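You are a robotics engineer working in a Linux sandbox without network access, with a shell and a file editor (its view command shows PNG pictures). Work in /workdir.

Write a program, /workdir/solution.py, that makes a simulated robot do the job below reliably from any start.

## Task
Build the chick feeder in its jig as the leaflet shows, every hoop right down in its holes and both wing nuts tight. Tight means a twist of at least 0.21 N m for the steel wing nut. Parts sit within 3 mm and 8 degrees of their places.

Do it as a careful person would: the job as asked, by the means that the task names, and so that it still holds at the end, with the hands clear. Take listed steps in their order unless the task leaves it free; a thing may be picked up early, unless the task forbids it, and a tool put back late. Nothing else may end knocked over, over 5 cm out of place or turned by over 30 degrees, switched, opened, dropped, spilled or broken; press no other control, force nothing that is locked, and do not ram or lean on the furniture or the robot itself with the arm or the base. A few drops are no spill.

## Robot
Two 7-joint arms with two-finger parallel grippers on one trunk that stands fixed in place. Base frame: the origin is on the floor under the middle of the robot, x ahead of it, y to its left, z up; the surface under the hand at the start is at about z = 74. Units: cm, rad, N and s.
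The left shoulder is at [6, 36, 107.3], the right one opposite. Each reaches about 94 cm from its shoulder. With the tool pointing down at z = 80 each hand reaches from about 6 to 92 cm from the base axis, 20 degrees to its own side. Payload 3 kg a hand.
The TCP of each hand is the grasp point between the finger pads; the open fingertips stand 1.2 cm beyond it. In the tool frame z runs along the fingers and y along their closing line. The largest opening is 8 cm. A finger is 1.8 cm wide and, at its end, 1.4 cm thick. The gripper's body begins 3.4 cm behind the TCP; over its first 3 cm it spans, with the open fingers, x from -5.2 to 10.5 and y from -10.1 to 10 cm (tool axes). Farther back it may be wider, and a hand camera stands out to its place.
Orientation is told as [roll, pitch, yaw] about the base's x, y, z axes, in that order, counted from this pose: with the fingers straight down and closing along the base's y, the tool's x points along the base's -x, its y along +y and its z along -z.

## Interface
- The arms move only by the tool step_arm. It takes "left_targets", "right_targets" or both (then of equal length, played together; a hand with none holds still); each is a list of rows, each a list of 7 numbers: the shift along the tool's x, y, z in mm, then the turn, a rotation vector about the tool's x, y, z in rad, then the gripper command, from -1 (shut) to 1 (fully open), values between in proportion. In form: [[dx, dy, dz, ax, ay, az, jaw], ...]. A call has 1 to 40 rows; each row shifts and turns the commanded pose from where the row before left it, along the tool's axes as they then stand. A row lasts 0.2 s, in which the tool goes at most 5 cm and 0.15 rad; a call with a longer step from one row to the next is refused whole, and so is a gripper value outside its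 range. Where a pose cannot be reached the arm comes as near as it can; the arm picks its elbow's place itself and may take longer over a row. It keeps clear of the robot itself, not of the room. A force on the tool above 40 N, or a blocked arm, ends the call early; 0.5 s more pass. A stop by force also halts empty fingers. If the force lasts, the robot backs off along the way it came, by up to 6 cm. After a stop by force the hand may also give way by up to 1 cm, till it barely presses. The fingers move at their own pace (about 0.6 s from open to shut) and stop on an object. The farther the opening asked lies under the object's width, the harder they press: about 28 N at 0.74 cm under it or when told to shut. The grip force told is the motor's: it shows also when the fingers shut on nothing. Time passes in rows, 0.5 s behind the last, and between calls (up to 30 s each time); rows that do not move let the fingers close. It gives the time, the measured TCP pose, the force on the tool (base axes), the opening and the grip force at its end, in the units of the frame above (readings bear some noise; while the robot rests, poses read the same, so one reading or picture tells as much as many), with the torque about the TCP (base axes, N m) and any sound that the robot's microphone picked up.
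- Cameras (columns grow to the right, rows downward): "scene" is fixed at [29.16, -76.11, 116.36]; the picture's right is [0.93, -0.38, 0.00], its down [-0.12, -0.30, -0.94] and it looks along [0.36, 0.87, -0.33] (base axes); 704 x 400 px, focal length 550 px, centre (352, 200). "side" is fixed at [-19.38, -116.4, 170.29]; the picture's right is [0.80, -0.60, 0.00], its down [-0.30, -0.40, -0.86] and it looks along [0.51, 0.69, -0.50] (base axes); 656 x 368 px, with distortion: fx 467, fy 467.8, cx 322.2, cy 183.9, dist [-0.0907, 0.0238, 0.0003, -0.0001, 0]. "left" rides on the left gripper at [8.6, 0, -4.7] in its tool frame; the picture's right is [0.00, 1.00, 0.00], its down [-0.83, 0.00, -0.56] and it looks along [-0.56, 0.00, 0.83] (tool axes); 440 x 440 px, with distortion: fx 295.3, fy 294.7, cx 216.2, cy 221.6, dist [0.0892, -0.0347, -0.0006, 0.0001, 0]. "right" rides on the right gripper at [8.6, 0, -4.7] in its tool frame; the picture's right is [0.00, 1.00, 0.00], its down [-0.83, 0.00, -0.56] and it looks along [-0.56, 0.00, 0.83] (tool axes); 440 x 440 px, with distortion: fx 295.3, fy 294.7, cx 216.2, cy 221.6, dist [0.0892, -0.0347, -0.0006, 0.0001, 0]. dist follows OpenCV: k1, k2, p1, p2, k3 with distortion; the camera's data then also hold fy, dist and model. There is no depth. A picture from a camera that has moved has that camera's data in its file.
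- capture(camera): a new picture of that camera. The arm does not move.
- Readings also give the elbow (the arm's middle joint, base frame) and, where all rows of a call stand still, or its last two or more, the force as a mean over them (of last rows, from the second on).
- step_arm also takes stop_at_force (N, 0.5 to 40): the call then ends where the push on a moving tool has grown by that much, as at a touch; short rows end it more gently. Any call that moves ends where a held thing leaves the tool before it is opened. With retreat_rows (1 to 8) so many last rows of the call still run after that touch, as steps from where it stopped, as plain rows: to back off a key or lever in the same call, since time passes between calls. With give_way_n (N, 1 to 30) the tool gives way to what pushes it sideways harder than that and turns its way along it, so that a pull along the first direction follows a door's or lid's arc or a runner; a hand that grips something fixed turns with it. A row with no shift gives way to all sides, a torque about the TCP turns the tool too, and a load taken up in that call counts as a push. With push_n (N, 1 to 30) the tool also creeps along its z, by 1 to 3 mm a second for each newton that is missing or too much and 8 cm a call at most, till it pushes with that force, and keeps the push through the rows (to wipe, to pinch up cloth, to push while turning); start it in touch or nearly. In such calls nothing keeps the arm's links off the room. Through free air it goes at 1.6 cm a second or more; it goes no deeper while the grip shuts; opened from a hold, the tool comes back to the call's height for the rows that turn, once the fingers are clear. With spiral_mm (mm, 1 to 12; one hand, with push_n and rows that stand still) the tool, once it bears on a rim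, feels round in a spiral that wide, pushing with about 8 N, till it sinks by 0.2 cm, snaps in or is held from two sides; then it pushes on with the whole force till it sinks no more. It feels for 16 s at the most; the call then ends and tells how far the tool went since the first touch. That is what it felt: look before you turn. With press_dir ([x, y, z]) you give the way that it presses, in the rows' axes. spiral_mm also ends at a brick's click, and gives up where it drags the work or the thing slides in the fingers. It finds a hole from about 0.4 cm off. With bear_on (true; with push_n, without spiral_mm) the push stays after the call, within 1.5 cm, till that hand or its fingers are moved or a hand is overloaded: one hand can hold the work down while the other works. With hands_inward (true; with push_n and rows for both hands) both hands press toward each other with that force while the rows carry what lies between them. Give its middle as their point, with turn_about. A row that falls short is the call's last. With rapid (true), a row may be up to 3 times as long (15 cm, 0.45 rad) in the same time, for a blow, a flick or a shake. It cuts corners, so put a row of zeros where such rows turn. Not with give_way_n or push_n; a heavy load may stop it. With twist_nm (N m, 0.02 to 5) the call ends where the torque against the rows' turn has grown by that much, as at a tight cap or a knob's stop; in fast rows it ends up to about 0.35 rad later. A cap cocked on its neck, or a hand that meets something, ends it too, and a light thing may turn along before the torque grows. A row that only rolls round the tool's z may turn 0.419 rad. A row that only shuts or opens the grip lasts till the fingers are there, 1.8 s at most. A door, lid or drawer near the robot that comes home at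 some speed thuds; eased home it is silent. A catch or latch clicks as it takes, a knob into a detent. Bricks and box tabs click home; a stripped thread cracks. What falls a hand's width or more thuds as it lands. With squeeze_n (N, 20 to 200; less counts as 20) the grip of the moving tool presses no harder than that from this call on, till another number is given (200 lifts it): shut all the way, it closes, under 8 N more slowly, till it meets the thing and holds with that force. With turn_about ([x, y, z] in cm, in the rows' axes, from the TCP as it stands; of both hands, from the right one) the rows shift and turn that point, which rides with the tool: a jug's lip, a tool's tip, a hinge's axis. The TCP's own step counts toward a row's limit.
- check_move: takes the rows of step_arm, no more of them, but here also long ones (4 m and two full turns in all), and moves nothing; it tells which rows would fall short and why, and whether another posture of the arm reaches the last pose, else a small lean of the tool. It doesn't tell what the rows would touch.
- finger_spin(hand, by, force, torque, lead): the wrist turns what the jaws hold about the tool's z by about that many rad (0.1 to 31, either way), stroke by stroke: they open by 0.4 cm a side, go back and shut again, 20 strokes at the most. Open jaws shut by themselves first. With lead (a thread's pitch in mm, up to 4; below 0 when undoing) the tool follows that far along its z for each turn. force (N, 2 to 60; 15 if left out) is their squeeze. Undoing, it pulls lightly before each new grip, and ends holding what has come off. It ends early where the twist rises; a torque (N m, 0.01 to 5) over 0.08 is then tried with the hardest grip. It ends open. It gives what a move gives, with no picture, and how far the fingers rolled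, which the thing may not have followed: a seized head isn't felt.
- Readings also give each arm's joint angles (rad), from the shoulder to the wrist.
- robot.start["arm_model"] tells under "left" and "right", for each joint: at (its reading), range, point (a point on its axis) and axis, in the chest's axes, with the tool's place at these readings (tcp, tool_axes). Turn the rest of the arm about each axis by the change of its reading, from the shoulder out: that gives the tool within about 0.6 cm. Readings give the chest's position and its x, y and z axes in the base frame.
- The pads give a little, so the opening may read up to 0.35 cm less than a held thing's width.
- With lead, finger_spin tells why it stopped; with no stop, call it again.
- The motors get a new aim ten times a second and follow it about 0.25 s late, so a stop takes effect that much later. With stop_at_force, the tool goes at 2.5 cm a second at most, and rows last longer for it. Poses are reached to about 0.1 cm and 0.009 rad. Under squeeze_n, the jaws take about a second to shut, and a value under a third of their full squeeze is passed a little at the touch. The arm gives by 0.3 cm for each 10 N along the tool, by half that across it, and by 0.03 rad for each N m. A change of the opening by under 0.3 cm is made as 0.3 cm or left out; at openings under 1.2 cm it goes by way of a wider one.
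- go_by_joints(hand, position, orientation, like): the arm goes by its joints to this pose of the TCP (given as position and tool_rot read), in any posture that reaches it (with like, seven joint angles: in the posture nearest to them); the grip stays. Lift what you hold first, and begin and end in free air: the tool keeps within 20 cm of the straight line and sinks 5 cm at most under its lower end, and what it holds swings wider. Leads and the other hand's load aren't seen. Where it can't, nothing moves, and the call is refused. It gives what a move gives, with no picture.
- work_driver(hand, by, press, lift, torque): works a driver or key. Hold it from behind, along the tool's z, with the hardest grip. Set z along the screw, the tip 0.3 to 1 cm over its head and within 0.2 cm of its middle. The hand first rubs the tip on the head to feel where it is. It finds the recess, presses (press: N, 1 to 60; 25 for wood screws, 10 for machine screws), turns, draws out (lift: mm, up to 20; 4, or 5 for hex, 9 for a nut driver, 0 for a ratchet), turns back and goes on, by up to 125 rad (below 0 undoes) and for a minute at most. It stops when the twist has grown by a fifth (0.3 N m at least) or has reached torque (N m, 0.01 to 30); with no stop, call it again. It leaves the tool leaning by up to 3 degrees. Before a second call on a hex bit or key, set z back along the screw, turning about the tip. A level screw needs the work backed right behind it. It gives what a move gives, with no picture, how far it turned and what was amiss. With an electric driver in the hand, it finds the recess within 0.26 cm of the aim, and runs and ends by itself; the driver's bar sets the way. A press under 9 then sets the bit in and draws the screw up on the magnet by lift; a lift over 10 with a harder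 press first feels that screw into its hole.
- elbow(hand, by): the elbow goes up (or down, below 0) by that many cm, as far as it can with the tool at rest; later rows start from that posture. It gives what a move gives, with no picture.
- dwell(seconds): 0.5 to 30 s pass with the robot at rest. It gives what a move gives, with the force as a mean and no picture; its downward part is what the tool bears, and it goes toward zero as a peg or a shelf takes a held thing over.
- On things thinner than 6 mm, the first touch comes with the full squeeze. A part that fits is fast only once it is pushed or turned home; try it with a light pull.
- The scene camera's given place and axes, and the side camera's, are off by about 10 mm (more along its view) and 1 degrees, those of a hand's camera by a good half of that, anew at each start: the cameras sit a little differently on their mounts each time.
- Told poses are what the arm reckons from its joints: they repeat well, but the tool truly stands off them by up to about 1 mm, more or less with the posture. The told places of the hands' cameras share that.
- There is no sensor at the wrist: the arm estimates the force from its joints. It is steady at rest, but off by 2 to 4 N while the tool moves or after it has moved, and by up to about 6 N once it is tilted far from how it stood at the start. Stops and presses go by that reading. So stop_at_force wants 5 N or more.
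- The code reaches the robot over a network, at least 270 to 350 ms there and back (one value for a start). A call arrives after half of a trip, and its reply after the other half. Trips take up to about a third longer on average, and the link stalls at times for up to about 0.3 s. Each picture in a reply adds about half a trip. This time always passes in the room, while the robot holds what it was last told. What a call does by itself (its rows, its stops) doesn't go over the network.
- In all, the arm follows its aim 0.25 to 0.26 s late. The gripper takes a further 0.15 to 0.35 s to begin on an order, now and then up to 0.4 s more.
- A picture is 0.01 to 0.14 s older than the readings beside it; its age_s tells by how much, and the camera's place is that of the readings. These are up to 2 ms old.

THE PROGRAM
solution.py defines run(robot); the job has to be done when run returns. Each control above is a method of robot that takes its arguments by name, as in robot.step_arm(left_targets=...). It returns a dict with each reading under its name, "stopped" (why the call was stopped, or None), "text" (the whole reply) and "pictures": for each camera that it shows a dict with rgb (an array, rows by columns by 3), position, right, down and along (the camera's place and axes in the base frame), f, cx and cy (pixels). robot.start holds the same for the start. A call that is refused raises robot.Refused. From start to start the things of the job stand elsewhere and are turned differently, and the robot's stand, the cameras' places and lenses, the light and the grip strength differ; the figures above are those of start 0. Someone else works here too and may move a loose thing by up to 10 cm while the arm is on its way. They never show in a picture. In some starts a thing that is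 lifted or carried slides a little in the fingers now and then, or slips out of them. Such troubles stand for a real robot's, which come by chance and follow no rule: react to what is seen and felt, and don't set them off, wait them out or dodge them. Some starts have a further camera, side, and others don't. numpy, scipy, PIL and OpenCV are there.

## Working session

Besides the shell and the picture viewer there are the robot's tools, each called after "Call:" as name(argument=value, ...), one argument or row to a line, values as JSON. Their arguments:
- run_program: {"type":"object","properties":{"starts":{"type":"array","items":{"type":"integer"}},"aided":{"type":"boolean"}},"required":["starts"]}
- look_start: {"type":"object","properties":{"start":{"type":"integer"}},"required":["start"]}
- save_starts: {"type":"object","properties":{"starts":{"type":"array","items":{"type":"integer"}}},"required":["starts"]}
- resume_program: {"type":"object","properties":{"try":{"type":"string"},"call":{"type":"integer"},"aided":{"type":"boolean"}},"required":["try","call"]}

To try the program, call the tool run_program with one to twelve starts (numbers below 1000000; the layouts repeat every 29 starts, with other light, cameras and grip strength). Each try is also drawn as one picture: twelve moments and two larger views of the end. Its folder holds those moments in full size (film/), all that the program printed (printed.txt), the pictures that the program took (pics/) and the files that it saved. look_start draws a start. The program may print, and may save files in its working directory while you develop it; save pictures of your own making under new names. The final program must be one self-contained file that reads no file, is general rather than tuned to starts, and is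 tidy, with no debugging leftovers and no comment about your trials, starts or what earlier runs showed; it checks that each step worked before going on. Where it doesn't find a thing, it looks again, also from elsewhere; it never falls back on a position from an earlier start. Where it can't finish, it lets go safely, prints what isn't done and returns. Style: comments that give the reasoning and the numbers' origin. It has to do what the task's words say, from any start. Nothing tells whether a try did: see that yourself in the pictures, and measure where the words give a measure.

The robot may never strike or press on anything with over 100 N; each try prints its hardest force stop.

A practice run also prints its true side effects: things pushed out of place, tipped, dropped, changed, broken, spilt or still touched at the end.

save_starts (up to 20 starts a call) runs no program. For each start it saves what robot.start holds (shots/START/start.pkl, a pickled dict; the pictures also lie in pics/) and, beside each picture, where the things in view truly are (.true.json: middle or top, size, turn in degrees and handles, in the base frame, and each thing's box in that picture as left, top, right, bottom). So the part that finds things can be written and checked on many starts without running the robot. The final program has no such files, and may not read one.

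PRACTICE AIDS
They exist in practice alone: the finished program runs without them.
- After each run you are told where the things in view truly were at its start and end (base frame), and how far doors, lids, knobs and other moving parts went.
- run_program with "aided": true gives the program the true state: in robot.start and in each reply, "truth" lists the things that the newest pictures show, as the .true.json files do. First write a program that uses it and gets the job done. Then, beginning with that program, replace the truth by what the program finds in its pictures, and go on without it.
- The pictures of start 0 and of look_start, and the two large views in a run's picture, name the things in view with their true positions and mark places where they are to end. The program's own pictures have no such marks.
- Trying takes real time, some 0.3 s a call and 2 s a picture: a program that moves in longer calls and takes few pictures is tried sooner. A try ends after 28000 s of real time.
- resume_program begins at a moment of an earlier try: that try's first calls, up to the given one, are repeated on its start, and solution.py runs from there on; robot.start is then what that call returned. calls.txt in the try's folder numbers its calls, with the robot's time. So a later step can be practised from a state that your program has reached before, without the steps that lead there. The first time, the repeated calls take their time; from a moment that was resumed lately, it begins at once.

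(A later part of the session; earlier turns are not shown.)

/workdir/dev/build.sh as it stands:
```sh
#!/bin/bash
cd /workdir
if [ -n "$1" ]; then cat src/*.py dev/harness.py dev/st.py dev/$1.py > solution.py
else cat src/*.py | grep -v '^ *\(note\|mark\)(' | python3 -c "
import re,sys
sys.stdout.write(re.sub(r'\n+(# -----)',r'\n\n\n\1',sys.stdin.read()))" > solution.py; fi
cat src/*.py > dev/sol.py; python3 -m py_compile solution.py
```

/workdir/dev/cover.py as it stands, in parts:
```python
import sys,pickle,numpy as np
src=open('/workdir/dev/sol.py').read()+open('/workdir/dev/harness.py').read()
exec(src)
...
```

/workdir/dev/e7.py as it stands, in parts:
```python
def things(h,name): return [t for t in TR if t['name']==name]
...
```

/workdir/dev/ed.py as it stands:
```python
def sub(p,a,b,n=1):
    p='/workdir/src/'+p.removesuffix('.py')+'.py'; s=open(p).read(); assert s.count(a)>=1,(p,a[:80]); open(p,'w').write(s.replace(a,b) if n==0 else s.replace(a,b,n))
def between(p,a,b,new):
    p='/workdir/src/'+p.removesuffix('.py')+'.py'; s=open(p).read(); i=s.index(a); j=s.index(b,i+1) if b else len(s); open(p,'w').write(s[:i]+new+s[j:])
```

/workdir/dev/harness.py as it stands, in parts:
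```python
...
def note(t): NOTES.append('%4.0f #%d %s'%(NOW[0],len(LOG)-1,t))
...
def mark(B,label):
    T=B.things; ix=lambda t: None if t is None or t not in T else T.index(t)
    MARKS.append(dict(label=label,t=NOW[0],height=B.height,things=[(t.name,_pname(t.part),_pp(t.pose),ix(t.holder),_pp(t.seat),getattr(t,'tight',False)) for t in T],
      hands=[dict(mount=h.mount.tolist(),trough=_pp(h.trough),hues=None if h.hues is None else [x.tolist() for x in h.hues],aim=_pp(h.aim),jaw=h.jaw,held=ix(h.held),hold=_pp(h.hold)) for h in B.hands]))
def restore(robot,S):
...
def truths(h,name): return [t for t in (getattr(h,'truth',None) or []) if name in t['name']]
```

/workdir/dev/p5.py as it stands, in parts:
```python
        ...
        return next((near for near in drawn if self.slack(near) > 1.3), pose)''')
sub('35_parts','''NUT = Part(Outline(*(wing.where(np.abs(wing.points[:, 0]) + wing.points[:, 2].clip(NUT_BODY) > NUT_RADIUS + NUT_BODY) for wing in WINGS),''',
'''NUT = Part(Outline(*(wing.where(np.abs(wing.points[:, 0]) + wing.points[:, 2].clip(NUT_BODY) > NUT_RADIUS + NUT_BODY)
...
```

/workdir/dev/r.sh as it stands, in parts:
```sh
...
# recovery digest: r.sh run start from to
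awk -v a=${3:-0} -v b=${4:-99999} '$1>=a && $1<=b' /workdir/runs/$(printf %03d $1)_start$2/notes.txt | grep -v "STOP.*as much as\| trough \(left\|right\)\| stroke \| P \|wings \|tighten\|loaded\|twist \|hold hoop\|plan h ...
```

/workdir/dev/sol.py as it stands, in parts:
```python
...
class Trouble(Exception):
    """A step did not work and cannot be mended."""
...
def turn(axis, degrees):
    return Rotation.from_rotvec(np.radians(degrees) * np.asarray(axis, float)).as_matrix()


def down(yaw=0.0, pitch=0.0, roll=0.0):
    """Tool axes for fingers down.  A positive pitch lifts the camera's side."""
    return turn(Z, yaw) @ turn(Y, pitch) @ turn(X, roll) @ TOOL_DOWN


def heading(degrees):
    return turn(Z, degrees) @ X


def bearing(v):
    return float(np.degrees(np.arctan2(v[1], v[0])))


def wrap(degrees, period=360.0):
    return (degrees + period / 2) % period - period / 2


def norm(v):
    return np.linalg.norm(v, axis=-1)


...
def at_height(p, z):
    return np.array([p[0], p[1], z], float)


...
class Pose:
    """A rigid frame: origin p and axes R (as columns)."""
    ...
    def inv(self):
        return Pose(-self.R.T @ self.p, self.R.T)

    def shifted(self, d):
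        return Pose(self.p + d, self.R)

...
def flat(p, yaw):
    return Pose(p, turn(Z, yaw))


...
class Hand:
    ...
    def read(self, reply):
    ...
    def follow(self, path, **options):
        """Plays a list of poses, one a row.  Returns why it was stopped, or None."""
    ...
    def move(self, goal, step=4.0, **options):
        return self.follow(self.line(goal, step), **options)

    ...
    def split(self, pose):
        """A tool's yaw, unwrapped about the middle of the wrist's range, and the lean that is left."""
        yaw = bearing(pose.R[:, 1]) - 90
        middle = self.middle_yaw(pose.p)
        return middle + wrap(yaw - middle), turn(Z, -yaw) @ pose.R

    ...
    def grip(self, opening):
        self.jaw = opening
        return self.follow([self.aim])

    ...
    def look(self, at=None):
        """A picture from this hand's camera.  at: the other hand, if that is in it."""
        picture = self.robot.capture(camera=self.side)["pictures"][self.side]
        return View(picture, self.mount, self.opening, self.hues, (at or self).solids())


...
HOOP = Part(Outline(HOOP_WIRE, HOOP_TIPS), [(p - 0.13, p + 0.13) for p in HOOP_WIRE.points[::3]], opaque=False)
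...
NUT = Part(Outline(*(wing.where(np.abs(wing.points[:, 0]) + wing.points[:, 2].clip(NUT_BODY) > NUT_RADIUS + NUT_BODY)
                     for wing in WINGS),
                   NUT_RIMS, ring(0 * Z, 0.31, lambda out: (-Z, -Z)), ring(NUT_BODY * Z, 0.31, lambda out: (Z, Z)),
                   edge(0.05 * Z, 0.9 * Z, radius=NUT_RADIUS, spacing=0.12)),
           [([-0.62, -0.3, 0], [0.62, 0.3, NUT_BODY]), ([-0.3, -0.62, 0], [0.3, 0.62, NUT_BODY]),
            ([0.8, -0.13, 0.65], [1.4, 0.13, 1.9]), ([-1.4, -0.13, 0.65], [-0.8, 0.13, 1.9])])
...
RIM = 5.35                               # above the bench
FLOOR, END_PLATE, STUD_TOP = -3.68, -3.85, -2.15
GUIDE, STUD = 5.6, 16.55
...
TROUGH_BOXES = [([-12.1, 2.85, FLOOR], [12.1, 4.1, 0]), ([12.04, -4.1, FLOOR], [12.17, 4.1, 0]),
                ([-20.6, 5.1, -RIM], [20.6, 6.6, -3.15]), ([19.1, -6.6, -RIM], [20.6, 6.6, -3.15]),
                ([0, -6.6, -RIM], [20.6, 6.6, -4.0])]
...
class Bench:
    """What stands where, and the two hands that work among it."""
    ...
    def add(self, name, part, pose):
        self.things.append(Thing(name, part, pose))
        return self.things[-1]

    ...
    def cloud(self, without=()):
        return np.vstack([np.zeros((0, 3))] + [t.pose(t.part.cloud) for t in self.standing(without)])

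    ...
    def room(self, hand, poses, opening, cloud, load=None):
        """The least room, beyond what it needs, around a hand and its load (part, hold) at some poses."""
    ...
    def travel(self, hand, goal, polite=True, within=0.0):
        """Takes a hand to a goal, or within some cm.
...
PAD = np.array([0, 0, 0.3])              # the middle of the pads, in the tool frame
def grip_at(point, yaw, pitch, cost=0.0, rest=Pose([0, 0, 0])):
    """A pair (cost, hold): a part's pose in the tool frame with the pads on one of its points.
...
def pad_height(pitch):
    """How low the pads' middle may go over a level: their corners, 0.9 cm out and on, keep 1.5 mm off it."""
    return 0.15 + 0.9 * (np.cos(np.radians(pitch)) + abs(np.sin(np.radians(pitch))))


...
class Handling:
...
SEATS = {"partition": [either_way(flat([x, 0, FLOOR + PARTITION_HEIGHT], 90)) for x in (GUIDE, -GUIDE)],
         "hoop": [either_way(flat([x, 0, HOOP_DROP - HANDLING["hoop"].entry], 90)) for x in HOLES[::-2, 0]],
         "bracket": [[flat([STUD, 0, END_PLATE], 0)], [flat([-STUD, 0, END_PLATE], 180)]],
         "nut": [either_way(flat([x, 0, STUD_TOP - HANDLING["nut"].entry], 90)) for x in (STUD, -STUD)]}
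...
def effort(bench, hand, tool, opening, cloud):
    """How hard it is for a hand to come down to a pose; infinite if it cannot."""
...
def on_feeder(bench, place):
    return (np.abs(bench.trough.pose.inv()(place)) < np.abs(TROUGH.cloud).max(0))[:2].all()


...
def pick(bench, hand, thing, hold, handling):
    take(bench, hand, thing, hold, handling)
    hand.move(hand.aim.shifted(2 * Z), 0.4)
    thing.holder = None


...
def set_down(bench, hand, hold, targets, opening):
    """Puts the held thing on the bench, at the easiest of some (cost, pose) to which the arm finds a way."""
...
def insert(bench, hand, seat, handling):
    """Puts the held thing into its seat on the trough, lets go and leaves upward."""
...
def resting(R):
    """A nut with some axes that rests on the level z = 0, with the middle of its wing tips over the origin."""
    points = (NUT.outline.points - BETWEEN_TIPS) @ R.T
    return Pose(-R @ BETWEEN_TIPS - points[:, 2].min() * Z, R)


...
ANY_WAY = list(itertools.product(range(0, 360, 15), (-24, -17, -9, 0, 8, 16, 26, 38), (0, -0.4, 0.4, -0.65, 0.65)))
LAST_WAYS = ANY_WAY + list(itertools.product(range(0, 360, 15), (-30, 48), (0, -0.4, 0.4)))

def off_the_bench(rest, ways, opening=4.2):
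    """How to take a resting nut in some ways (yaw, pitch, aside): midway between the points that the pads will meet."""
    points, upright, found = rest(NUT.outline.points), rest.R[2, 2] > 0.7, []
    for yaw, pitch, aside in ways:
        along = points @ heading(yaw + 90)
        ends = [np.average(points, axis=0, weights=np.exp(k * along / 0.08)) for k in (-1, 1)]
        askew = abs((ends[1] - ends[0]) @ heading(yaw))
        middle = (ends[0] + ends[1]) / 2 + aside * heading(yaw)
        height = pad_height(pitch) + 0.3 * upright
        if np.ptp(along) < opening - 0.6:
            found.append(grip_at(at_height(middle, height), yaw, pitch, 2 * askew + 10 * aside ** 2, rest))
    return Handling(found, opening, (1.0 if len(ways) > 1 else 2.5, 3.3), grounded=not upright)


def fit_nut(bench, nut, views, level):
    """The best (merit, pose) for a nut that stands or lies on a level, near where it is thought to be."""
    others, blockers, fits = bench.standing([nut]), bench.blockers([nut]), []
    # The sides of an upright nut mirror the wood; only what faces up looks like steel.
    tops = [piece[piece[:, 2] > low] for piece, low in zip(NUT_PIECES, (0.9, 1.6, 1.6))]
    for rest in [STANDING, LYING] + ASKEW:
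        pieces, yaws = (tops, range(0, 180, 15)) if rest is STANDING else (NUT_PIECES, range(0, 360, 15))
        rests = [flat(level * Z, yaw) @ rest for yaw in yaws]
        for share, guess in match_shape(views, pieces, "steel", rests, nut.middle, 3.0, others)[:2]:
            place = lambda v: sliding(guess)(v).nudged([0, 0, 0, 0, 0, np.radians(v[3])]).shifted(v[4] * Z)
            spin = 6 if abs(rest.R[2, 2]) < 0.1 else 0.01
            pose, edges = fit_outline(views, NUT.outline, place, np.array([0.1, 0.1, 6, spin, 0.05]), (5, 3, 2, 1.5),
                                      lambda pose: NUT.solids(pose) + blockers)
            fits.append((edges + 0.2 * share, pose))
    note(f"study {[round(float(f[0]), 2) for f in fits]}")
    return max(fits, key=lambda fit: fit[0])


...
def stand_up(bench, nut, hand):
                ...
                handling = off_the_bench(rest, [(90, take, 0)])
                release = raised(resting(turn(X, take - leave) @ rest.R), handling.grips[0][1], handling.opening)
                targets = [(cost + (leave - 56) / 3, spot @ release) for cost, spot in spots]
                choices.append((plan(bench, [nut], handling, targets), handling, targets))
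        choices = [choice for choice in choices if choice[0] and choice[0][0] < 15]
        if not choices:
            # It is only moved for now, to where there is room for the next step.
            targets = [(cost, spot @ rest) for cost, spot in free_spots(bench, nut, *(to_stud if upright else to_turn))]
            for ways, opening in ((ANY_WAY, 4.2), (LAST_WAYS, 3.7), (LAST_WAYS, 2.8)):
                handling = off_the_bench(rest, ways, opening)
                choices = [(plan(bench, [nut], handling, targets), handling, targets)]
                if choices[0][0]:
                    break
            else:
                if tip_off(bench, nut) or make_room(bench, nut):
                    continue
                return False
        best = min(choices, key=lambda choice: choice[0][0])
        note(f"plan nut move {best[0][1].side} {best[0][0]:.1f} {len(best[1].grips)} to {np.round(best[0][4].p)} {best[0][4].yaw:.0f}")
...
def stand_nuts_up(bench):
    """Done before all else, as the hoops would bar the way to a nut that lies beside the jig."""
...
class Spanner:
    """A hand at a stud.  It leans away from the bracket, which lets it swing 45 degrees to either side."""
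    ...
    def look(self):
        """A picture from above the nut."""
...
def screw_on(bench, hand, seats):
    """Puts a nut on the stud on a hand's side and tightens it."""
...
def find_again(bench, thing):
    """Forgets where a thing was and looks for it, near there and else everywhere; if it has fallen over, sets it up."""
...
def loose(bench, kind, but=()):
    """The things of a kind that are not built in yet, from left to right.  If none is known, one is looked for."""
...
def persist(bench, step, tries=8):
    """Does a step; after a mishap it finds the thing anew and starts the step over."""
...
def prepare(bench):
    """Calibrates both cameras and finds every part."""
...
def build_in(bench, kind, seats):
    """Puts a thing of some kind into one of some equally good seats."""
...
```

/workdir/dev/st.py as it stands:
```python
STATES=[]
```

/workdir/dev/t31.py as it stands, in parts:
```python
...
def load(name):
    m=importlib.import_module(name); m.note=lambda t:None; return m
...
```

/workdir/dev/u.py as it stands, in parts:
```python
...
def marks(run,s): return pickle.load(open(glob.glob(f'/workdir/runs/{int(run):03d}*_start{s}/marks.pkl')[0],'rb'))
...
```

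```bash
cd /workdir && for s in 1 2; do echo == $s; grep -n -B4 -A2 "passed its limit" runs/064_start$s/notes.txt | cut -c1-260; done; for s in 1 2; do for t in $(grep "passed its limit" runs/064_start$s/notes.txt | awk '{print $1}'); do awk -v t=$t '$1>t-7 && $1<t+3' runs/064_start$s/trace.txt | cut -c1-170; echo; done; done
```

```text
== 1
164-1097 #155 refit nut 0.87 104 moved [ 0.07 -0.01 -0.03] 2.4
165-1102 #156 refit nut 0.83 83 moved [0.01 0.01 0.03] 0.4
166-1106 #156 ground -0.32 [-1.6  0.8  0. ]
167-1108 #156 grip 3.24
168:1110 #156 STOP stopped in row 5 (right hand): the force on the tool passed its limit at 43 N (the readings are from after the [57.9   7.98 77.02] F[ 1.2  1.7 -3.9]
169-1110 #156 set down 0 of 40
170-1119 #156 STOP stopped in row 10 (right hand): the force on the tool changed by as much as was asked; the commanded pose now  [39.99 -6.79 75.37] F[-0.7 -0.2  1.9]
--
250-1620 #225 refit nut 0.89 120 moved [ 0.08 -0.1  -0.01] 2.0
251-1627 #226 refit nut 0.88 99 moved [ 0.01 -0.01 -0.01] 1.1
252-1630 #226 STOP stopped in row 9 (right hand): the force on the tool changed by as much as was asked; the commanded pose now l [38.86  0.98 75.23] F[0.6 0.5 1.1]
253-1630 #226 ground -0.05 [0.6 0.5 1.1]
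254:1632 #226 STOP stopped in row 1 (right hand): the force on the tool passed its limit at 40 N (the readings are from after the [38.86  0.98 75.23] F[ 1.5  1.3 -0.7]
255-1632 #226 grip 0.0
256-1634 #226 MISHAP the nut was not between the jaws
== 2
12- 181 #33 refit nut 0.87 120 moved [-0.03 -0.09 -0.08] 0.7
13- 186 #34 refit nut 0.91 96 moved [ 0.04  0.04 -0.06] 0.4
14- 190 #34 STOP stopped in row 11 (left hand): the force on the tool changed by as much as was asked; the commanded pose now l [39.71  7.04 75.23] F[2.1 2.1 0.1]
15- 190 #34 ground -0.09 [2.1 2.1 0.1]
16: 191 #34 STOP stopped in row 1 (left hand): the force on the tool passed its limit at 40 N (the readings are from after the  [39.62  7.07 75.24] F[3.6 0.9 0.3]
17- 191 #34 grip 3.73
18- 193 #34 P the nut was not between the jaws: looking again
--
179-1292 #189 refit nut 0.87 94 moved [ 0.01 -0.01  0.01] 1.2
180-1297 #190 refit nut 0.86 67 moved [ 0.01 -0.01  0.01] 0.4
181-1300 #190 STOP stopped in row 8 (right hand): the force on the tool changed by as much as was asked; the commanded pose now l [ 60.16 -21.07  77.04] F[ 2.3 -0.2  1.1]
182-1300 #190 ground 0.04 [ 2.3 -0.2  1.1]
183:1302 #190 STOP stopped in row 1 (right hand): the force on the tool passed its limit at 40 N (the readings are from after the [ 60.19 -21.08  77.21] F[ 1.3  0.1 -0.1]
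184-1302 #190 grip 2.99
185-1304 #190 set down 0 of 40
1105.9 r [57.96  8.05 76.95] [  0.    8.1 140.2] o4.24 F[-1.6  0.8  0. ] M[ 0.15 -0.28  0.36] press<take<pick<relocate
1107.9 r [57.98  7.97 76.88] [  0.4   8.1 141.5] o3.24 F[ 0.8 -1.   0. ] M[-0.09 -0.04  0.88] grip<take<pick<relocate
1109.9 r [57.9   7.98 77.02] [  0.5   7.6 143.3] o3.10 F[ 1.2  1.7 -3.9] M[ 0.09 -0.4   0.68] move<pick<relocate<stand_up

1625.5 r [38.95  0.92 75.49] [  0.1  -0.1 -24.5] o4.24 F[-0.4  0.2  0.4] M[ 0.01 -0.19  0.1 ] settle<take<pick<relocate
1626.9 r [38.87  0.95 75.47] [  0.1  -0.1 -24.5] o4.24 F[-0.1  0.8  0.2] M[-0.01 -0.12  0.17] settle<take<pick<relocate
1630.2 r [38.86  0.98 75.23] [  0.1  -0.1 -24.5] o4.24 F[0.6 0.5 1.1] M[-0.07  0.04  0.26] press<take<pick<relocate
1631.7 r [38.86  0.98 75.23] [  0.   -0.1 -24.5] o0.00 F[ 1.5  1.3 -0.7] M[0.05 0.06 0.15] grip<take<pick<relocate
1633.3 r [38.85  0.97 75.23] [  0.   -0.1 -24.5] o4.24 F[ 1.4  1.2 -0.9] M[0.03 0.06 0.16] grip<take<pick<relocate
1634.3 r [38.75  0.94 78.81] [  0.   -0.1 -22.6] o4.24 F[ 0.4 -0.5 -1.1] M[ 0.18 -0.02  0.05] move<take<pick<relocate

 184.3 l [39.65  7.02 75.97] [ 0.  -0.2 45.6] o4.18 F[2.  0.6 0. ] M[-0.16  0.16 -0.09] move<take<pick<relocate
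 185.8 l [39.67  7.06 75.48] [ 0.  -0.2 45.6] o4.18 F[3.  1.1 2.3] M[-0.28  0.17 -0.02] settle<take<pick<relocate
 189.6 l [39.71  7.04 75.23] [-0.1  0.1 45.6] o4.18 F[2.1 2.1 0.1] M[-0.27  0.06 -0.11] press<take<pick<relocate
 190.9 l [39.62  7.07 75.24] [-0.1  0.2 45.6] o3.73 F[3.6 0.9 0.3] M[-0.04  0.22 -0.05] grip<take<pick<relocate
 192.2 l [39.7   7.05 75.25] [ 0.   0.2 45.6] o4.22 F[ 2.5 -0.7  1.4] M[ 0.11  0.08 -0.03] grip<take<pick<relocate
 193.3 l [39.72  7.14 78.85] [ 0.2 -0.2 45.6] o4.22 F[ 3.2  0.  -1.7] M[ 0.08  0.14 -0.09] move<take<pick<relocate

1295.7 r [ 60.15 -21.11  77.7 ] [  0.3  -8.9 146.6] o4.19 F[2.  0.3 0.2] M[-0.15  0.32  0.28] move<take<pick<relocate
1297.3 r [ 60.14 -21.1   77.2 ] [  0.3  -8.9 146.6] o4.19 F[ 2.3 -0.1  0.8] M[-0.08  0.19  0.2 ] settle<take<pick<relocate
1300.5 r [ 60.16 -21.07  77.04] [  0.3  -8.9 146.6] o4.19 F[ 2.3 -0.2  1.1] M[-0.04  0.22  0.13] press<take<pick<relocate
1302.1 r [ 60.19 -21.08  77.21] [  0.1  -9.  146.1] o2.99 F[ 1.3  0.1 -0.1] M[-0.05 -0.02  0.11] grip<take<pick<relocate
1304.0 r [ 60.14 -21.07  79.25] [  0.1  -9.  146.1] o2.99 F[ 2.1  0.9 -0.6] M[-0.1   0.37  0.06] move<pick<relocate<stand_up
```

```bash
cd /workdir && python3 - <<'E'
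import sys; sys.path.insert(0,'/workdir/dev')
from ed import *
between('70_nuts','def off_the_bench','def fit_nut','''def off_the_bench(rest, ways, opening=4.2, over=0.0):
    """How to take a resting nut in some ways (yaw, pitch, aside): midway between the points that the pads will meet.

    over: how much higher the fingertips stay.  Only their lowest corners then meet the nut, on top of its body.
    """
    points, upright, found = rest(NUT.outline.points), rest.R[2, 2] > 0.7, []
    points = points[points[:, 2] > 1.3 * over - 0.01]
    for yaw, pitch, aside in ways:
        along = points @ heading(yaw + 90)
        ends = [np.average(points, axis=0, weights=np.exp(k * along / 0.08)) for k in (-1, 1)]
        askew = abs((ends[1] - ends[0]) @ heading(yaw))
        middle = (ends[0] + ends[1]) / 2 + aside * heading(yaw)
        if over:
            middle -= down(yaw, pitch) @ [-0.9 * np.sign(pitch), 0, 0.9]
        height = pad_height(pitch) + max(0.3 * upright, over)
        if np.ptp(along) < opening - 0.6:
            found.append(grip_at(at_height(middle, height), yaw, pitch, 2 * askew + 10 * aside ** 2, rest))
    return Handling(found, opening, (0.7 if over else 1.0 if len(ways) > 1 else 2.5, 3.3), grounded=not upright and not over)


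''')
sub('70_nuts','''            for ways, opening in ((ANY_WAY, 4.2), (LAST_WAYS, 3.7), (LAST_WAYS, 2.8)):
                handling = off_the_bench(rest, ways, opening)
''','''            for way in ((ANY_WAY, 4.2), (LAST_WAYS, 3.7), (LAST_WAYS, 2.8), (LAST_WAYS, 3.0, RAIL - END_PLATE)):
                handling = off_the_bench(rest, *way)
''')
sub('35_parts','FLOOR, END_PLATE, STUD_TOP = -3.68, -3.85, -2.15','FLOOR, END_PLATE, RAIL, STUD_TOP = -3.68, -3.85, -3.15, -2.15')
sub('35_parts','6.6, -3.15]','6.6, RAIL]',0)
E
bash dev/build.sh e31
cat > dev/cover2.py <<'E'
import sys,pickle,time,numpy as np
exec(open('/workdir/dev/sol.py').read()+open('/workdir/dev/harness.py').read())
class R:
    start={s+k:v for s in('left','right') for k,v in (('_tool_rot',[0,0,0]),('_position',[50,0,100]),('_joint angles',[0]*7),('_ft_force',[0]*3),('_moment',[0]*3),('_opening',8))}
    start['time_s']=0
print(down(0,-24)@[0.9,0,0.9],down(0,-24)@[-0.9,0,0.9])
for s in (0,3,4,6):
    M=pickle.load(open(f'/workdir/runs/064_start{s}/marks.pkl','rb')); seen=[]
    for S in M:
        if S['label']!='tip': continue
        B=restore(R,S); nut=[t for t in B.things if t.name=='nut' and t.seat is None and on_feeder(B,t.middle)][0]
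        q=B.trough.pose.inv()@nut.pose; c=q(NUT.centre)
        if abs(c[1])<2.2 or any(norm(c-o)<1 for o in seen): continue
        seen.append(c); rest=resting(turn(Z,-nut.pose.yaw)@nut.pose.R); h=B.left if c[0]>0 else B.right
        H=off_the_bench(rest,LAST_WAYS,3.0,RAIL-END_PLATE); cloud=B.cloud(); t0=time.time(); res=[]
        for cost,hold in H.grips:
            tool=nut.pose@hold.inv(); e=effort(B,h,tool,H.opening,cloud)
            if e<np.inf: res.append((round(cost+e,1),round(cost,1),round(wrap(bearing(tool.R[:,1])-90-B.trough.pose.yaw)),round(np.degrees(np.arcsin(-tool.R[2,0]))),np.round(B.trough.pose.inv()(tool(PAD)),2).tolist()))
        print(s,np.round(c,2),'axis',np.round(q.R[:,2],2),'wings',np.round(q.R[:,0],2),len(H.grips),len(res),'%.0fs'%(time.time()-t0)); [print('    ',r) for r in sorted(res)[:3]]
E
python3 dev/cover2.py | sed 's/np.float64//g'
```

```text
[-0.456  0.    -1.188] [ 1.188  0.    -0.456]
0 [-14.09  -3.92  -3.17] axis [ 0.06  1.   -0.03] wings [-0.94  0.07  0.33] 736 14 6s
     ((12.1), (7.4), 11, 30, [-14.56, -3.74, -1.78])
     ((12.6), (7.5), -19, 30, [-14.83, -3.68, -1.78])
     ((13.8), (8.4), -169, -38, [-14.73, -3.77, -1.74])
3 [-15.26  -2.49  -3.15] axis [ 0.24 -0.83 -0.5 ] wings [-0.96 -0.28 -0.  ] 1012 13 10s
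     ((9.0), (3.8), 16, 30, [-14.98, -2.27, -1.78])
     ((9.2), (4.5), 31, 30, [-15.12, -2.22, -1.78])
     ((9.6), (4.5), 1, 30, [-14.87, -2.32, -1.78])
4 [15.55 -2.49 -3.18] axis [-0.22 -0.83 -0.51] wings [-0.97  0.25  0.  ] 1012 10 14s
     ((9.3), (4.5), -180, 30, [15.15, -2.34, -1.81])
     ((10.2), (5.3), -180, 24, [15.42, -2.33, -1.85])
     ((10.9), (4.9), -165, 30, [15.25, -2.38, -1.81])
4 [-16.95   2.97  -3.23] axis [-0.25  0.97  0.02] wings [0.92 0.23 0.32] 736 68 7s
     ((8.5), (7.4), -1, 30, [-15.86, 3.21, -1.85])
     ((8.7), (4.9), -76, 24, [-16.47, 2.78, -1.89])
     ((8.7), (5.0), -1, 24, [-16.13, 3.21, -1.89])
6 [15.97 -2.74 -3.19] axis [-0.04 -0.88 -0.47] wings [-1.    0.05 -0.01] 1104 13 13s
     ((8.7), (4.6), -153, 30, [15.56, -2.72, -1.8])
     ((8.8), (6.2), -153, 30, [15.92, -2.53, -1.8])
     ((9.2), (3.9), 162, 24, [15.7, -2.46, -1.84])
```

```bash
cd /workdir && cat > dev/e32.py <<'E'
# nuts let fall beside the brackets' feet again and again; hoops only in the model
OUT=[]; RNG=[None]; FROM=[False]; N=[0]; MAXN=7
def let_fall(B,h):
    t=h.held; N[0]+=1; rng=RNG[0]=RNG[0] or np.random.default_rng(int(abs(B.left.mount[0]*1e7))); cloud=B.cloud()
    for _ in range(200):
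        p=h.trough([h.sign*rng.uniform(14.8,17.5),rng.choice([-1,1])*rng.uniform(2.0,3.2),END_PLATE+rng.uniform(3.6,4.6)])
        goal=Pose(p,down(h.trough.yaw+(180 if h.sign>0 else 0)+rng.uniform(-30,30),rng.uniform(-32,-24)))
        if effort(B,h,goal,4.2,cloud)<np.inf and B.room(h,[goal],4.2,cloud)>0.2: break
    B.travel(h,goal); h.held=None; t.pose=h.pose@h.hold; h.grip(4.2); h.move(h.aim.shifted(5*Z)); h.look()
    c=min((x['centre'] for x in truths(h,'nut')),key=lambda c:norm(c-t.middle),default=t.middle)
    t.pose=flat(np.array(c)-0.7*Z,0)@LYING; q=B.trough.pose.inv()(c)
    note('DROP nut %s'%np.round(q,1)); OUT.append('| %.1f,%.1f'%(abs(q[0]),q[1]))
_relocate=relocate
def dev_relocate(B,choice,handling,targets):
    _,h,t,hold,_=choice
    if t.name!='nut' or not on_feeder(B,t.middle): return _relocate(B,choice,handling,targets)
    OUT.append('R' if handling.width[0]<0.9 else 'n'); mark(B,'grip')
    pick(B,h,t,hold,handling)
    h.move(h.aim.shifted(4*Z)); h.follow([h.aim]*8); OUT.append('held%.1f'%h.opening)
    if N[0]>=MAXN: return set_down(B,h,hold,targets,handling.opening)
    raise Again(h)
class Again(Exception): pass
_insert=insert
def dev_insert(B,h,seat,handling):
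    if h.held.name!='nut': return _insert(B,h,seat,handling)
    if N[0]>=MAXN: raise Trouble('enough')
    raise Again(h)
_tip=tip_off
def dev_tip(B,nut):
    mark(B,'tip'); r=_tip(B,nut); OUT.append('TIP' if r else 'notip'); return r
def main(robot):
    global insert,tip_off,print,relocate
    tip_off=dev_tip; p=print; print=lambda *a:note('P '+' '.join(map(str,a)))
    Spanner.spin_down=lambda s,t:None; Spanner.tighten=lambda s:None
    try:
        B=Bench(robot); prepare(B); stand_nuts_up(B)
        for seats in SEATS['partition']: persist(B,lambda:build_in(B,'partition',seats))
        for seats in SEATS['hoop']:
            t=B.add('hoop',HOOP,B.trough.pose@seats[0]); t.seat=seats[0]
        for seats in SEATS['bracket']: persist(B,lambda:build_in(B,'bracket',seats))
        insert=dev_insert; relocate=dev_relocate
        order=list(zip(B.hands,SEATS['nut']))[::1 if int(abs(B.left.mount[1]*1e7))%2 else -1]
        for h,seats in order:
            far=0; OUT.append(h.side.upper())
            for _ in range(16):
                if NOW[0]>1900 or N[0]>=MAXN and not any(on_feeder(B,t.middle) for t in loose(B,'nut')): raise Trouble('enough')
                mark(B,'step')
                try:
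                    try: screw_on(B,h,seats); OUT.append('ok'); break
                    except Again as a: let_fall(B,a.args[0])
                except Mishap as m:
                    note('MISHAP %s'%m); OUT.append('(%s)'%' '.join(str(m).split()[1:5]))
                    if 'out of the hand' in str(m):
                        OUT.append('FAILED'); m.thing.seat=B.trough.pose.inv()@m.thing.pose; break
                    find_again(B,m.thing); q=B.trough.pose.inv()(B.things[-1].middle); OUT.append('%.1f,%.1f'%(abs(q[0]),q[1]))
    except Exception as e:
        note(__import__('traceback').format_exc()); OUT.append('END %s'%e)
    finally: p(' '.join(OUT),NOW[0])
E
bash dev/build.sh e32
```

```text
(no output)
```

Call:
run_program(
  starts=[0,2,3,4,6,8],
  aided=true,
)

```text
start 0: the program ran to its end; ended at 747 s after 332 calls; force stops 0; side effects: none; picture: runs/065_start0/film.png
truly, at the start (base frame, cm): trough partition middle [52.9, 24.0, 77.2], turned -100.0 degrees; trough partition middle [52.2, 20.1, 77.2], turned -100.0 degrees; wire hoop middle [82.2, 28.4, 77.5], turned -91.0 degrees; wire hoop middle [82.1, 25.1, 77.5], turned -91.0 degrees; wire hoop middle [82.0, 21.9, 77.5], turned -91.0 degrees; wire hoop middle [82.0, 18.7, 77.5], turned -91.0 degrees; wire hoop middle [81.9, 15.5, 77.5], turned -91.0 degrees; wire hoop middle [81.8, 12.4, 77.5], turned -91.0 degrees; wire hoop middle [81.8, 9.1, 77.5], turned -91.0 degrees; wire hoop middle [81.7, 6.0, 77.5], turned -91.0 degrees; fork bracket middle [48.6, -26.8, 80.2], turned 18.0 degrees; fork bracket middle [61.9, -33.5, 80.2], turned -109.0 degrees; red spinner bar middle [82.6, -13.4, 74.8], turned -93.0 degrees; steel wing nut middle [72.2, -2.3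, 75.0], turned -84.0 degrees; steel wing nut middle [71.8, -13.7, 74.7], turned 79.0 degrees; partition block middle [52.6, 22.1, 75.0], turned -100.0 degrees
truly, at the end (base frame, cm): trough partition middle [47.2, 15.5, 74.1], turned -167.0 degrees; trough partition middle [64.1, 3.6, 78.1], turned -90.0 degrees; wire hoop middle [82.2, 28.4, 77.5], turned -91.0 degrees; wire hoop middle [82.1, 25.1, 77.5], turned -91.0 degrees; wire hoop middle [82.0, 21.9, 77.5], turned -91.0 degrees; wire hoop middle [82.0, 18.7, 77.5], turned -91.0 degrees; wire hoop middle [81.9, 15.5, 77.5], turned -91.0 degrees; wire hoop middle [81.8, 12.4, 77.5], turned -91.0 degrees; wire hoop middle [81.8, 9.1, 77.5], turned -91.0 degrees; wire hoop middle [81.7, 6.0, 77.5], turned -91.0 degrees; fork bracket middle [48.6, -26.8, 80.2], turned 18.0 degrees; fork bracket middle [61.9, -33.5, 80.2], turned -109.0 degrees; red spinner bar middle [82.6, -13.4, 74.8], turned -93.0 degrees; steel wing nut middle [45.1, 0.1, 75.0], turned -89.0 degrees; steel wing nut middle [39.4, -13.2, 75.0], turned 65.0 degrees; partition block middle [52.6, 22.1, 75.0], turned -100.0 degrees
END a step went wrong 8 times 745.9

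start 2: the program ran to its end; ended at 1564 s after 647 calls; force stops 1, the hardest at 40 N; side effects: feeder nut0 is still touched; picture: runs/065_start2/film.png
truly, at the start (base frame, cm): trough partition middle [58.3, 29.9, 77.2], turned -89.0 degrees; trough partition middle [58.3, 25.9, 77.2], turned -89.0 degrees; wire hoop middle [73.5, 24.0, 77.5], turned -95.0 degrees; wire hoop middle [73.3, 20.7, 77.5], turned -95.0 degrees; wire hoop middle [73.0, 17.5, 77.5], turned -95.0 degrees; wire hoop middle [72.7, 14.3, 77.5], turned -95.0 degrees; wire hoop middle [72.5, 11.1, 77.5], turned -95.0 degrees; wire hoop middle [72.2, 8.1, 77.5], turned -95.0 degrees; wire hoop middle [72.0, 4.8, 77.5], turned -95.0 degrees; wire hoop middle [71.7, 1.7, 77.5], turned -95.0 degrees; fork bracket middle [38.2, -25.6, 80.2], turned 153.0 degrees; fork bracket middle [44.3, -12.5, 80.2], turned 135.0 degrees; red spinner bar middle [77.6, -15.9, 74.8], turned 89.0 degrees; steel wing nut middle [68.3, -7.5, 74.7], turned -33.0 degrees; steel wing nut middle [71.9, -15.5, 75.0], turned -129.0 degrees; feeder trough middle [59.0, -2.0, 77.3], turned -90.0 degrees
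truly, at the end (base frame, cm): trough partition middle [59.0, 3.7, 78.1], turned -90.0 degrees; trough partition middle [59.0, -7.5, 78.1], turned -90.0 degrees; wire hoop middle [73.5, 24.0, 77.5], turned -95.0 degrees; wire hoop middle [73.3, 20.7, 77.5], turned -95.0 degrees; wire hoop middle [73.0, 17.5, 77.5], turned -95.0 degrees; wire hoop middle [72.7, 14.3, 77.5], turned -95.0 degrees; wire hoop middle [72.5, 11.1, 77.5], turned -95.0 degrees; wire hoop middle [72.2, 8.1, 77.5], turned -95.0 degrees; wire hoop middle [72.0, 4.8, 77.5], turned -95.0 degrees; wire hoop middle [71.7, 1.7, 77.5], turned -95.0 degrees; fork bracket middle [58.8, -17.2, 81.7], turned -90.0 degrees; fork bracket middle [59.1, 13.4, 81.7], turned 90.0 degrees; red spinner bar middle [77.6, -15.9, 74.8], turned 89.0 degrees; steel wing nut middle [40.3, -21.2, 76.7], turned -133.0 degrees; steel wing nut middle [57.9, -35.0, 75.0], turned 135.0 degrees; feeder trough middle [58.9, -1.9, 77.3], turned -90.0 degrees
RIGHT | 16.1,-2.4 n held1.2 | 14.9,-3.3 R held0.8 | 16.3,2.5 R held0.8 | 15.3,-2.8 n (nut was not between) 15.6,-2.9 n (nut was not between) 15.9,-3.2 n held1.6 | 13.4,-0.4 TIP | 16.0,2.5 n held1.2 | 17.0,4.7 n held2.7 END the right hand finds no place for the nut 1539.8

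start 3: the program ran to its end; ended at 887 s after 412 calls; force stops 0; side effects: none; picture: runs/065_start3/film.png
truly, at the start (base frame, cm): trough partition middle [64.1, 24.0, 77.2], turned -113.0 degrees; trough partition middle [62.5, 20.3, 77.2], turned -113.0 degrees; wire hoop middle [80.1, 24.4, 77.5], turned -100.0 degrees; wire hoop middle [79.5, 21.1, 77.5], turned -100.0 degrees; wire hoop middle [79.0, 18.0, 77.5], turned -100.0 degrees; wire hoop middle [78.4, 14.8, 77.5], turned -100.0 degrees; wire hoop middle [77.8, 11.7, 77.5], turned -100.0 degrees; wire hoop middle [77.3, 8.6, 77.5], turned -100.0 degrees; wire hoop middle [76.7, 5.4, 77.5], turned -100.0 degrees; wire hoop middle [76.1, 2.3, 77.5], turned -100.0 degrees; fork bracket middle [74.8, -9.2, 80.2], turned -75.0 degrees; fork bracket middle [46.8, -8.6, 80.2], turned -168.0 degrees; red spinner bar middle [64.8, -33.0, 74.8], turned -4.0 degrees; steel wing nut middle [71.9, -19.2, 74.7], turned 57.0 degrees; steel wing nut middle [81.8, -26.7, 74.7], turned -88.0 degrees; feeder trough middle [64.0, -7.0, 77.3], turned -90.0 degrees
truly, at the end (base frame, cm): trough partition middle [64.1, -12.5, 78.1], turned -90.0 degrees; trough partition middle [64.1, -1.4, 78.1], turned -89.0 degrees; wire hoop middle [80.1, 24.4, 77.5], turned -100.0 degrees; wire hoop middle [79.5, 21.1, 77.5], turned -100.0 degrees; wire hoop middle [79.0, 18.0, 77.5], turned -100.0 degrees; wire hoop middle [78.4, 14.8, 77.5], turned -100.0 degrees; wire hoop middle [77.8, 11.7, 77.5], turned -100.0 degrees; wire hoop middle [77.3, 8.6, 77.5], turned -100.0 degrees; wire hoop middle [76.7, 5.4, 77.5], turned -100.0 degrees; wire hoop middle [76.1, 2.3, 77.5], turned -100.0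 degrees; fork bracket middle [64.1, -22.4, 81.7], turned -91.0 degrees; fork bracket middle [63.9, 8.4, 81.7], turned 90.0 degrees; red spinner bar middle [64.8, -33.0, 74.8], turned -4.0 degrees; steel wing nut middle [49.4, 0.7, 75.0], turned 27.0 degrees; steel wing nut middle [60.4, -21.0, 76.5], turned 127.0 degrees; feeder trough middle [64.0, -7.0, 77.3], turned -90.0 degrees
RIGHT | 15.6,2.4 n (nut could not be) 15.6,2.5 n (nut was not between) 14.8,3.1 n (nut was not between) END there is no free way for the right hand 887.1

start 4: the program ran to its end; ended at 1014 s after 438 calls; force stops 1, the hardest at 40 N; side effects: none; picture: runs/065_start4/film.png
truly, at the start (base frame, cm): trough partition middle [47.6, 34.4, 77.2], turned -69.0 degrees; trough partition middle [49.0, 30.7, 77.2], turned -69.0 degrees; wire hoop middle [72.4, 32.6, 77.5], turned -93.0 degrees; wire hoop middle [72.3, 29.3, 77.5], turned -93.0 degrees; wire hoop middle [72.1, 26.1, 77.5], turned -93.0 degrees; wire hoop middle [71.9, 23.0, 77.5], turned -93.0 degrees; wire hoop middle [71.8, 19.8, 77.5], turned -93.0 degrees; wire hoop middle [71.6, 16.7, 77.5], turned -93.0 degrees; wire hoop middle [71.5, 13.4, 77.5], turned -93.0 degrees; wire hoop middle [71.3, 10.3, 77.5], turned -93.0 degrees; fork bracket middle [72.8, -12.4, 80.2], turned 64.0 degrees; fork bracket middle [50.5, -33.0, 80.2], turned 159.0 degrees; red spinner bar middle [78.6, -15.5, 74.8], turned -89.0 degrees; steel wing nut middle [71.0, 2.3, 74.7], turned 131.0 degrees; steel wing nut middle [70.5, -21.7, 74.7], turned 61.0 degrees; partition block middle [48.3, 32.6, 75.0], turned -69.0 degrees
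truly, at the end (base frame, cm): trough partition middle [58.0, 8.7, 78.8], turned -95.0 degrees; trough partition middle [57.1, -2.5, 78.7], turned -94.0 degrees; wire hoop middle [72.4, 32.6, 77.5], turned -93.0 degrees; wire hoop middle [72.3, 29.3, 77.5], turned -93.0 degrees; wire hoop middle [72.1, 26.1, 77.5], turned -93.0 degrees; wire hoop middle [71.9, 23.0, 77.5], turned -93.0 degrees; wire hoop middle [71.8, 19.8, 77.5], turned -93.0 degrees; wire hoop middle [71.6, 16.7, 77.5], turned -93.0 degrees; wire hoop middle [71.5, 13.4, 77.5], turned -93.0 degrees; wire hoop middle [71.3, 10.3, 77.5], turned -93.0 degrees; fork bracket middle [59.3, 18.5, 82.4], turned 91.0 degrees; fork bracket middle [56.8, -12.2, 82.2], turned -99.0 degrees; red spinner bar middle [78.6, -15.5, 74.8], turned -89.0 degrees; steel wing nut middle [39.3, -0.8, 75.0], turned 152.0 degrees; steel wing nut middle [62.1, -9.9, 76.2], turned 121.0 degrees; feeder trough middle [57.4, 3.2, 77.9], turned -94.0 degrees
RIGHT | 17.2,2.5 n held1.3 | 16.1,4.6 n held0.8 | 16.1,-2.0 n held0.6 | 22.4,-0.3 | 14.9,2.8 n held3.0 | 19.2,2.1 n held3.0 | 12.9,-3.1 notip (nut is out of) FAILED LEFT END enough 1013.4

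start 6: the program ran to its end; ended at 1848 s after 739 calls; force stops 0; side effects: feeder nut1 is still touched; picture: runs/065_start6/film.png
truly, at the start (base frame, cm): trough partition middle [54.1, 24.3, 77.2], turned -82.0 degrees; trough partition middle [54.7, 20.4, 77.2], turned -82.0 degrees; wire hoop middle [70.7, 19.4, 77.5], turned -78.0 degrees; wire hoop middle [71.4, 16.1, 77.5], turned -78.0 degrees; wire hoop middle [72.0, 13.0, 77.5], turned -78.0 degrees; wire hoop middle [72.7, 9.9, 77.5], turned -78.0 degrees; wire hoop middle [73.3, 6.7, 77.5], turned -78.0 degrees; wire hoop middle [74.0, 3.7, 77.5], turned -78.0 degrees; wire hoop middle [74.6, 0.5, 77.5], turned -78.0 degrees; wire hoop middle [75.3, -2.6, 77.5], turned -78.0 degrees; fork bracket middle [69.7, -38.3, 80.2], turned 76.0 degrees; fork bracket middle [50.1, -39.2, 80.2], turned 22.0 degrees; red spinner bar middle [79.9, -29.4, 74.8], turned -91.0 degrees; steel wing nut middle [69.7, -15.0, 75.0], turned -74.0 degrees; steel wing nut middle [72.7, -23.8, 74.7], turned -96.0 degrees; partition block middle [54.4, 22.3, 75.0], turned -82.0 degrees
truly, at the end (base frame, cm): trough partition middle [59.0, -6.3, 78.1], turned -90.0 degrees; trough partition middle [58.9, -17.5, 78.1], turned -90.0 degrees; wire hoop middle [70.7, 19.4, 77.5], turned -78.0 degrees; wire hoop middle [71.4, 16.1, 77.5], turned -78.0 degrees; wire hoop middle [72.0, 13.0, 77.5], turned -78.0 degrees; wire hoop middle [72.7, 9.9, 77.5], turned -78.0 degrees; wire hoop middle [73.3, 6.7, 77.5], turned -78.0 degrees; wire hoop middle [74.0, 3.7, 77.5], turned -78.0 degrees; wire hoop middle [74.6, 0.5, 77.5], turned -78.0 degrees; wire hoop middle [75.3, -2.6, 77.5], turned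 -78.0 degrees; fork bracket middle [59.1, 3.4, 81.7], turned 90.0 degrees; fork bracket middle [58.8, -27.2, 81.7], turned -88.0 degrees; red spinner bar middle [79.9, -29.4, 74.8], turned -91.0 degrees; steel wing nut middle [63.2, -25.3, 76.2], turned 36.0 degrees; steel wing nut middle [40.0, -21.0, 77.0], turned 45.0 degrees; feeder trough middle [59.0, -11.9, 77.3], turned -90.0 degrees
RIGHT (nut is not where) 5.0,12.8 | 17.4,3.5 R held1.4 | 16.5,3.3 R (nut was not between) 16.1,2.9 R held0.8 | 14.8,-1.7 TIP | 15.6,-2.4 n held1.2 | 13.7,-4.0 R (nut was not between) 14.0,-3.4 R (nut was not between) 9.5,3.6 | 17.5,3.3 R held1.3 | 15.8,4.6 n held2.7 END enough 1848.3

start 8: the program ran to its end; ended at 1744 s after 710 calls; force stops 6, the hardest at 48 N; side effects: none; picture: runs/065_start8/film.png
truly, at the start (base frame, cm): trough partition middle [53.3, 16.1, 77.2], turned -128.0 degrees; trough partition middle [50.8, 12.9, 77.2], turned -128.0 degrees; wire hoop middle [78.7, 29.3, 77.5], turned -91.0 degrees; wire hoop middle [78.6, 26.0, 77.5], turned -91.0 degrees; wire hoop middle [78.6, 22.8, 77.5], turned -91.0 degrees; wire hoop middle [78.5, 19.6, 77.5], turned -91.0 degrees; wire hoop middle [78.5, 16.4, 77.5], turned -91.0 degrees; wire hoop middle [78.4, 13.3, 77.5], turned -91.0 degrees; wire hoop middle [78.3, 10.0, 77.5], turned -91.0 degrees; wire hoop middle [78.3, 6.9, 77.5], turned -91.0 degrees; fork bracket middle [76.8, -16.3, 80.2], turned 107.0 degrees; fork bracket middle [50.8, -11.7, 80.2], turned -136.0 degrees; red spinner bar middle [80.1, -36.7, 74.8], turned -174.0 degrees; steel wing nut middle [72.8, 0.0, 74.7], turned -117.0 degrees; steel wing nut middle [78.1, -27.4, 74.7], turned 47.0 degrees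; partition block middle [52.1, 14.5, 75.0], turned -128.0 degrees
truly, at the end (base frame, cm): trough partition middle [63.9, -7.5, 78.1], turned 90.0 degrees; trough partition middle [63.9, 3.7, 78.1], turned -90.0 degrees; wire hoop middle [78.7, 29.3, 77.5], turned -91.0 degrees; wire hoop middle [78.6, 26.0, 77.5], turned -91.0 degrees; wire hoop middle [78.6, 22.8, 77.5], turned -91.0 degrees; wire hoop middle [78.5, 19.6, 77.5], turned -91.0 degrees; wire hoop middle [78.5, 16.4, 77.5], turned -91.0 degrees; wire hoop middle [78.4, 13.3, 77.5], turned -91.0 degrees; wire hoop middle [78.3, 10.0, 77.5], turned -91.0 degrees; wire hoop middle [78.3, 6.9, 77.5], turned -91.0 degrees; fork bracket middle [63.9, 13.4, 81.7], turned 90.0 degrees; fork bracket middle [64.0, -17.2, 81.7], turned -92.0 degrees; red spinner bar middle [80.1, -36.7, 74.8], turned -174.0 degrees; steel wing nut middle [54.9, -3.5, 74.7], turned -101.0 degrees; steel wing nut middle [59.4, -25.6, 74.7], turned 147.0 degrees; feeder trough middle [63.9, -1.9, 77.3], turned -90.0 degrees
RIGHT (nut slipped out of) 1.4,9.3 | 18.5,-3.7 n (nut slipped out of) 19.2,-3.5 n (nut slipped out of) 23.8,-6.2 | 17.2,2.8 R held1.2 | 17.1,4.3 n (nut was not between) 17.7,5.8 n held1.2 | 16.9,3.3 n held1.2 | 16.5,-2.5 n held1.3 | 16.1,-4.6 n (nut slipped out of) 14.1,-3.3 R (nut was not between) 14.8,-3.3 R (nut slipped out of) 15.0,-3.2 R held0.8 (nut slipped out of) 23.8,4.7 END enough 1743.3
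```

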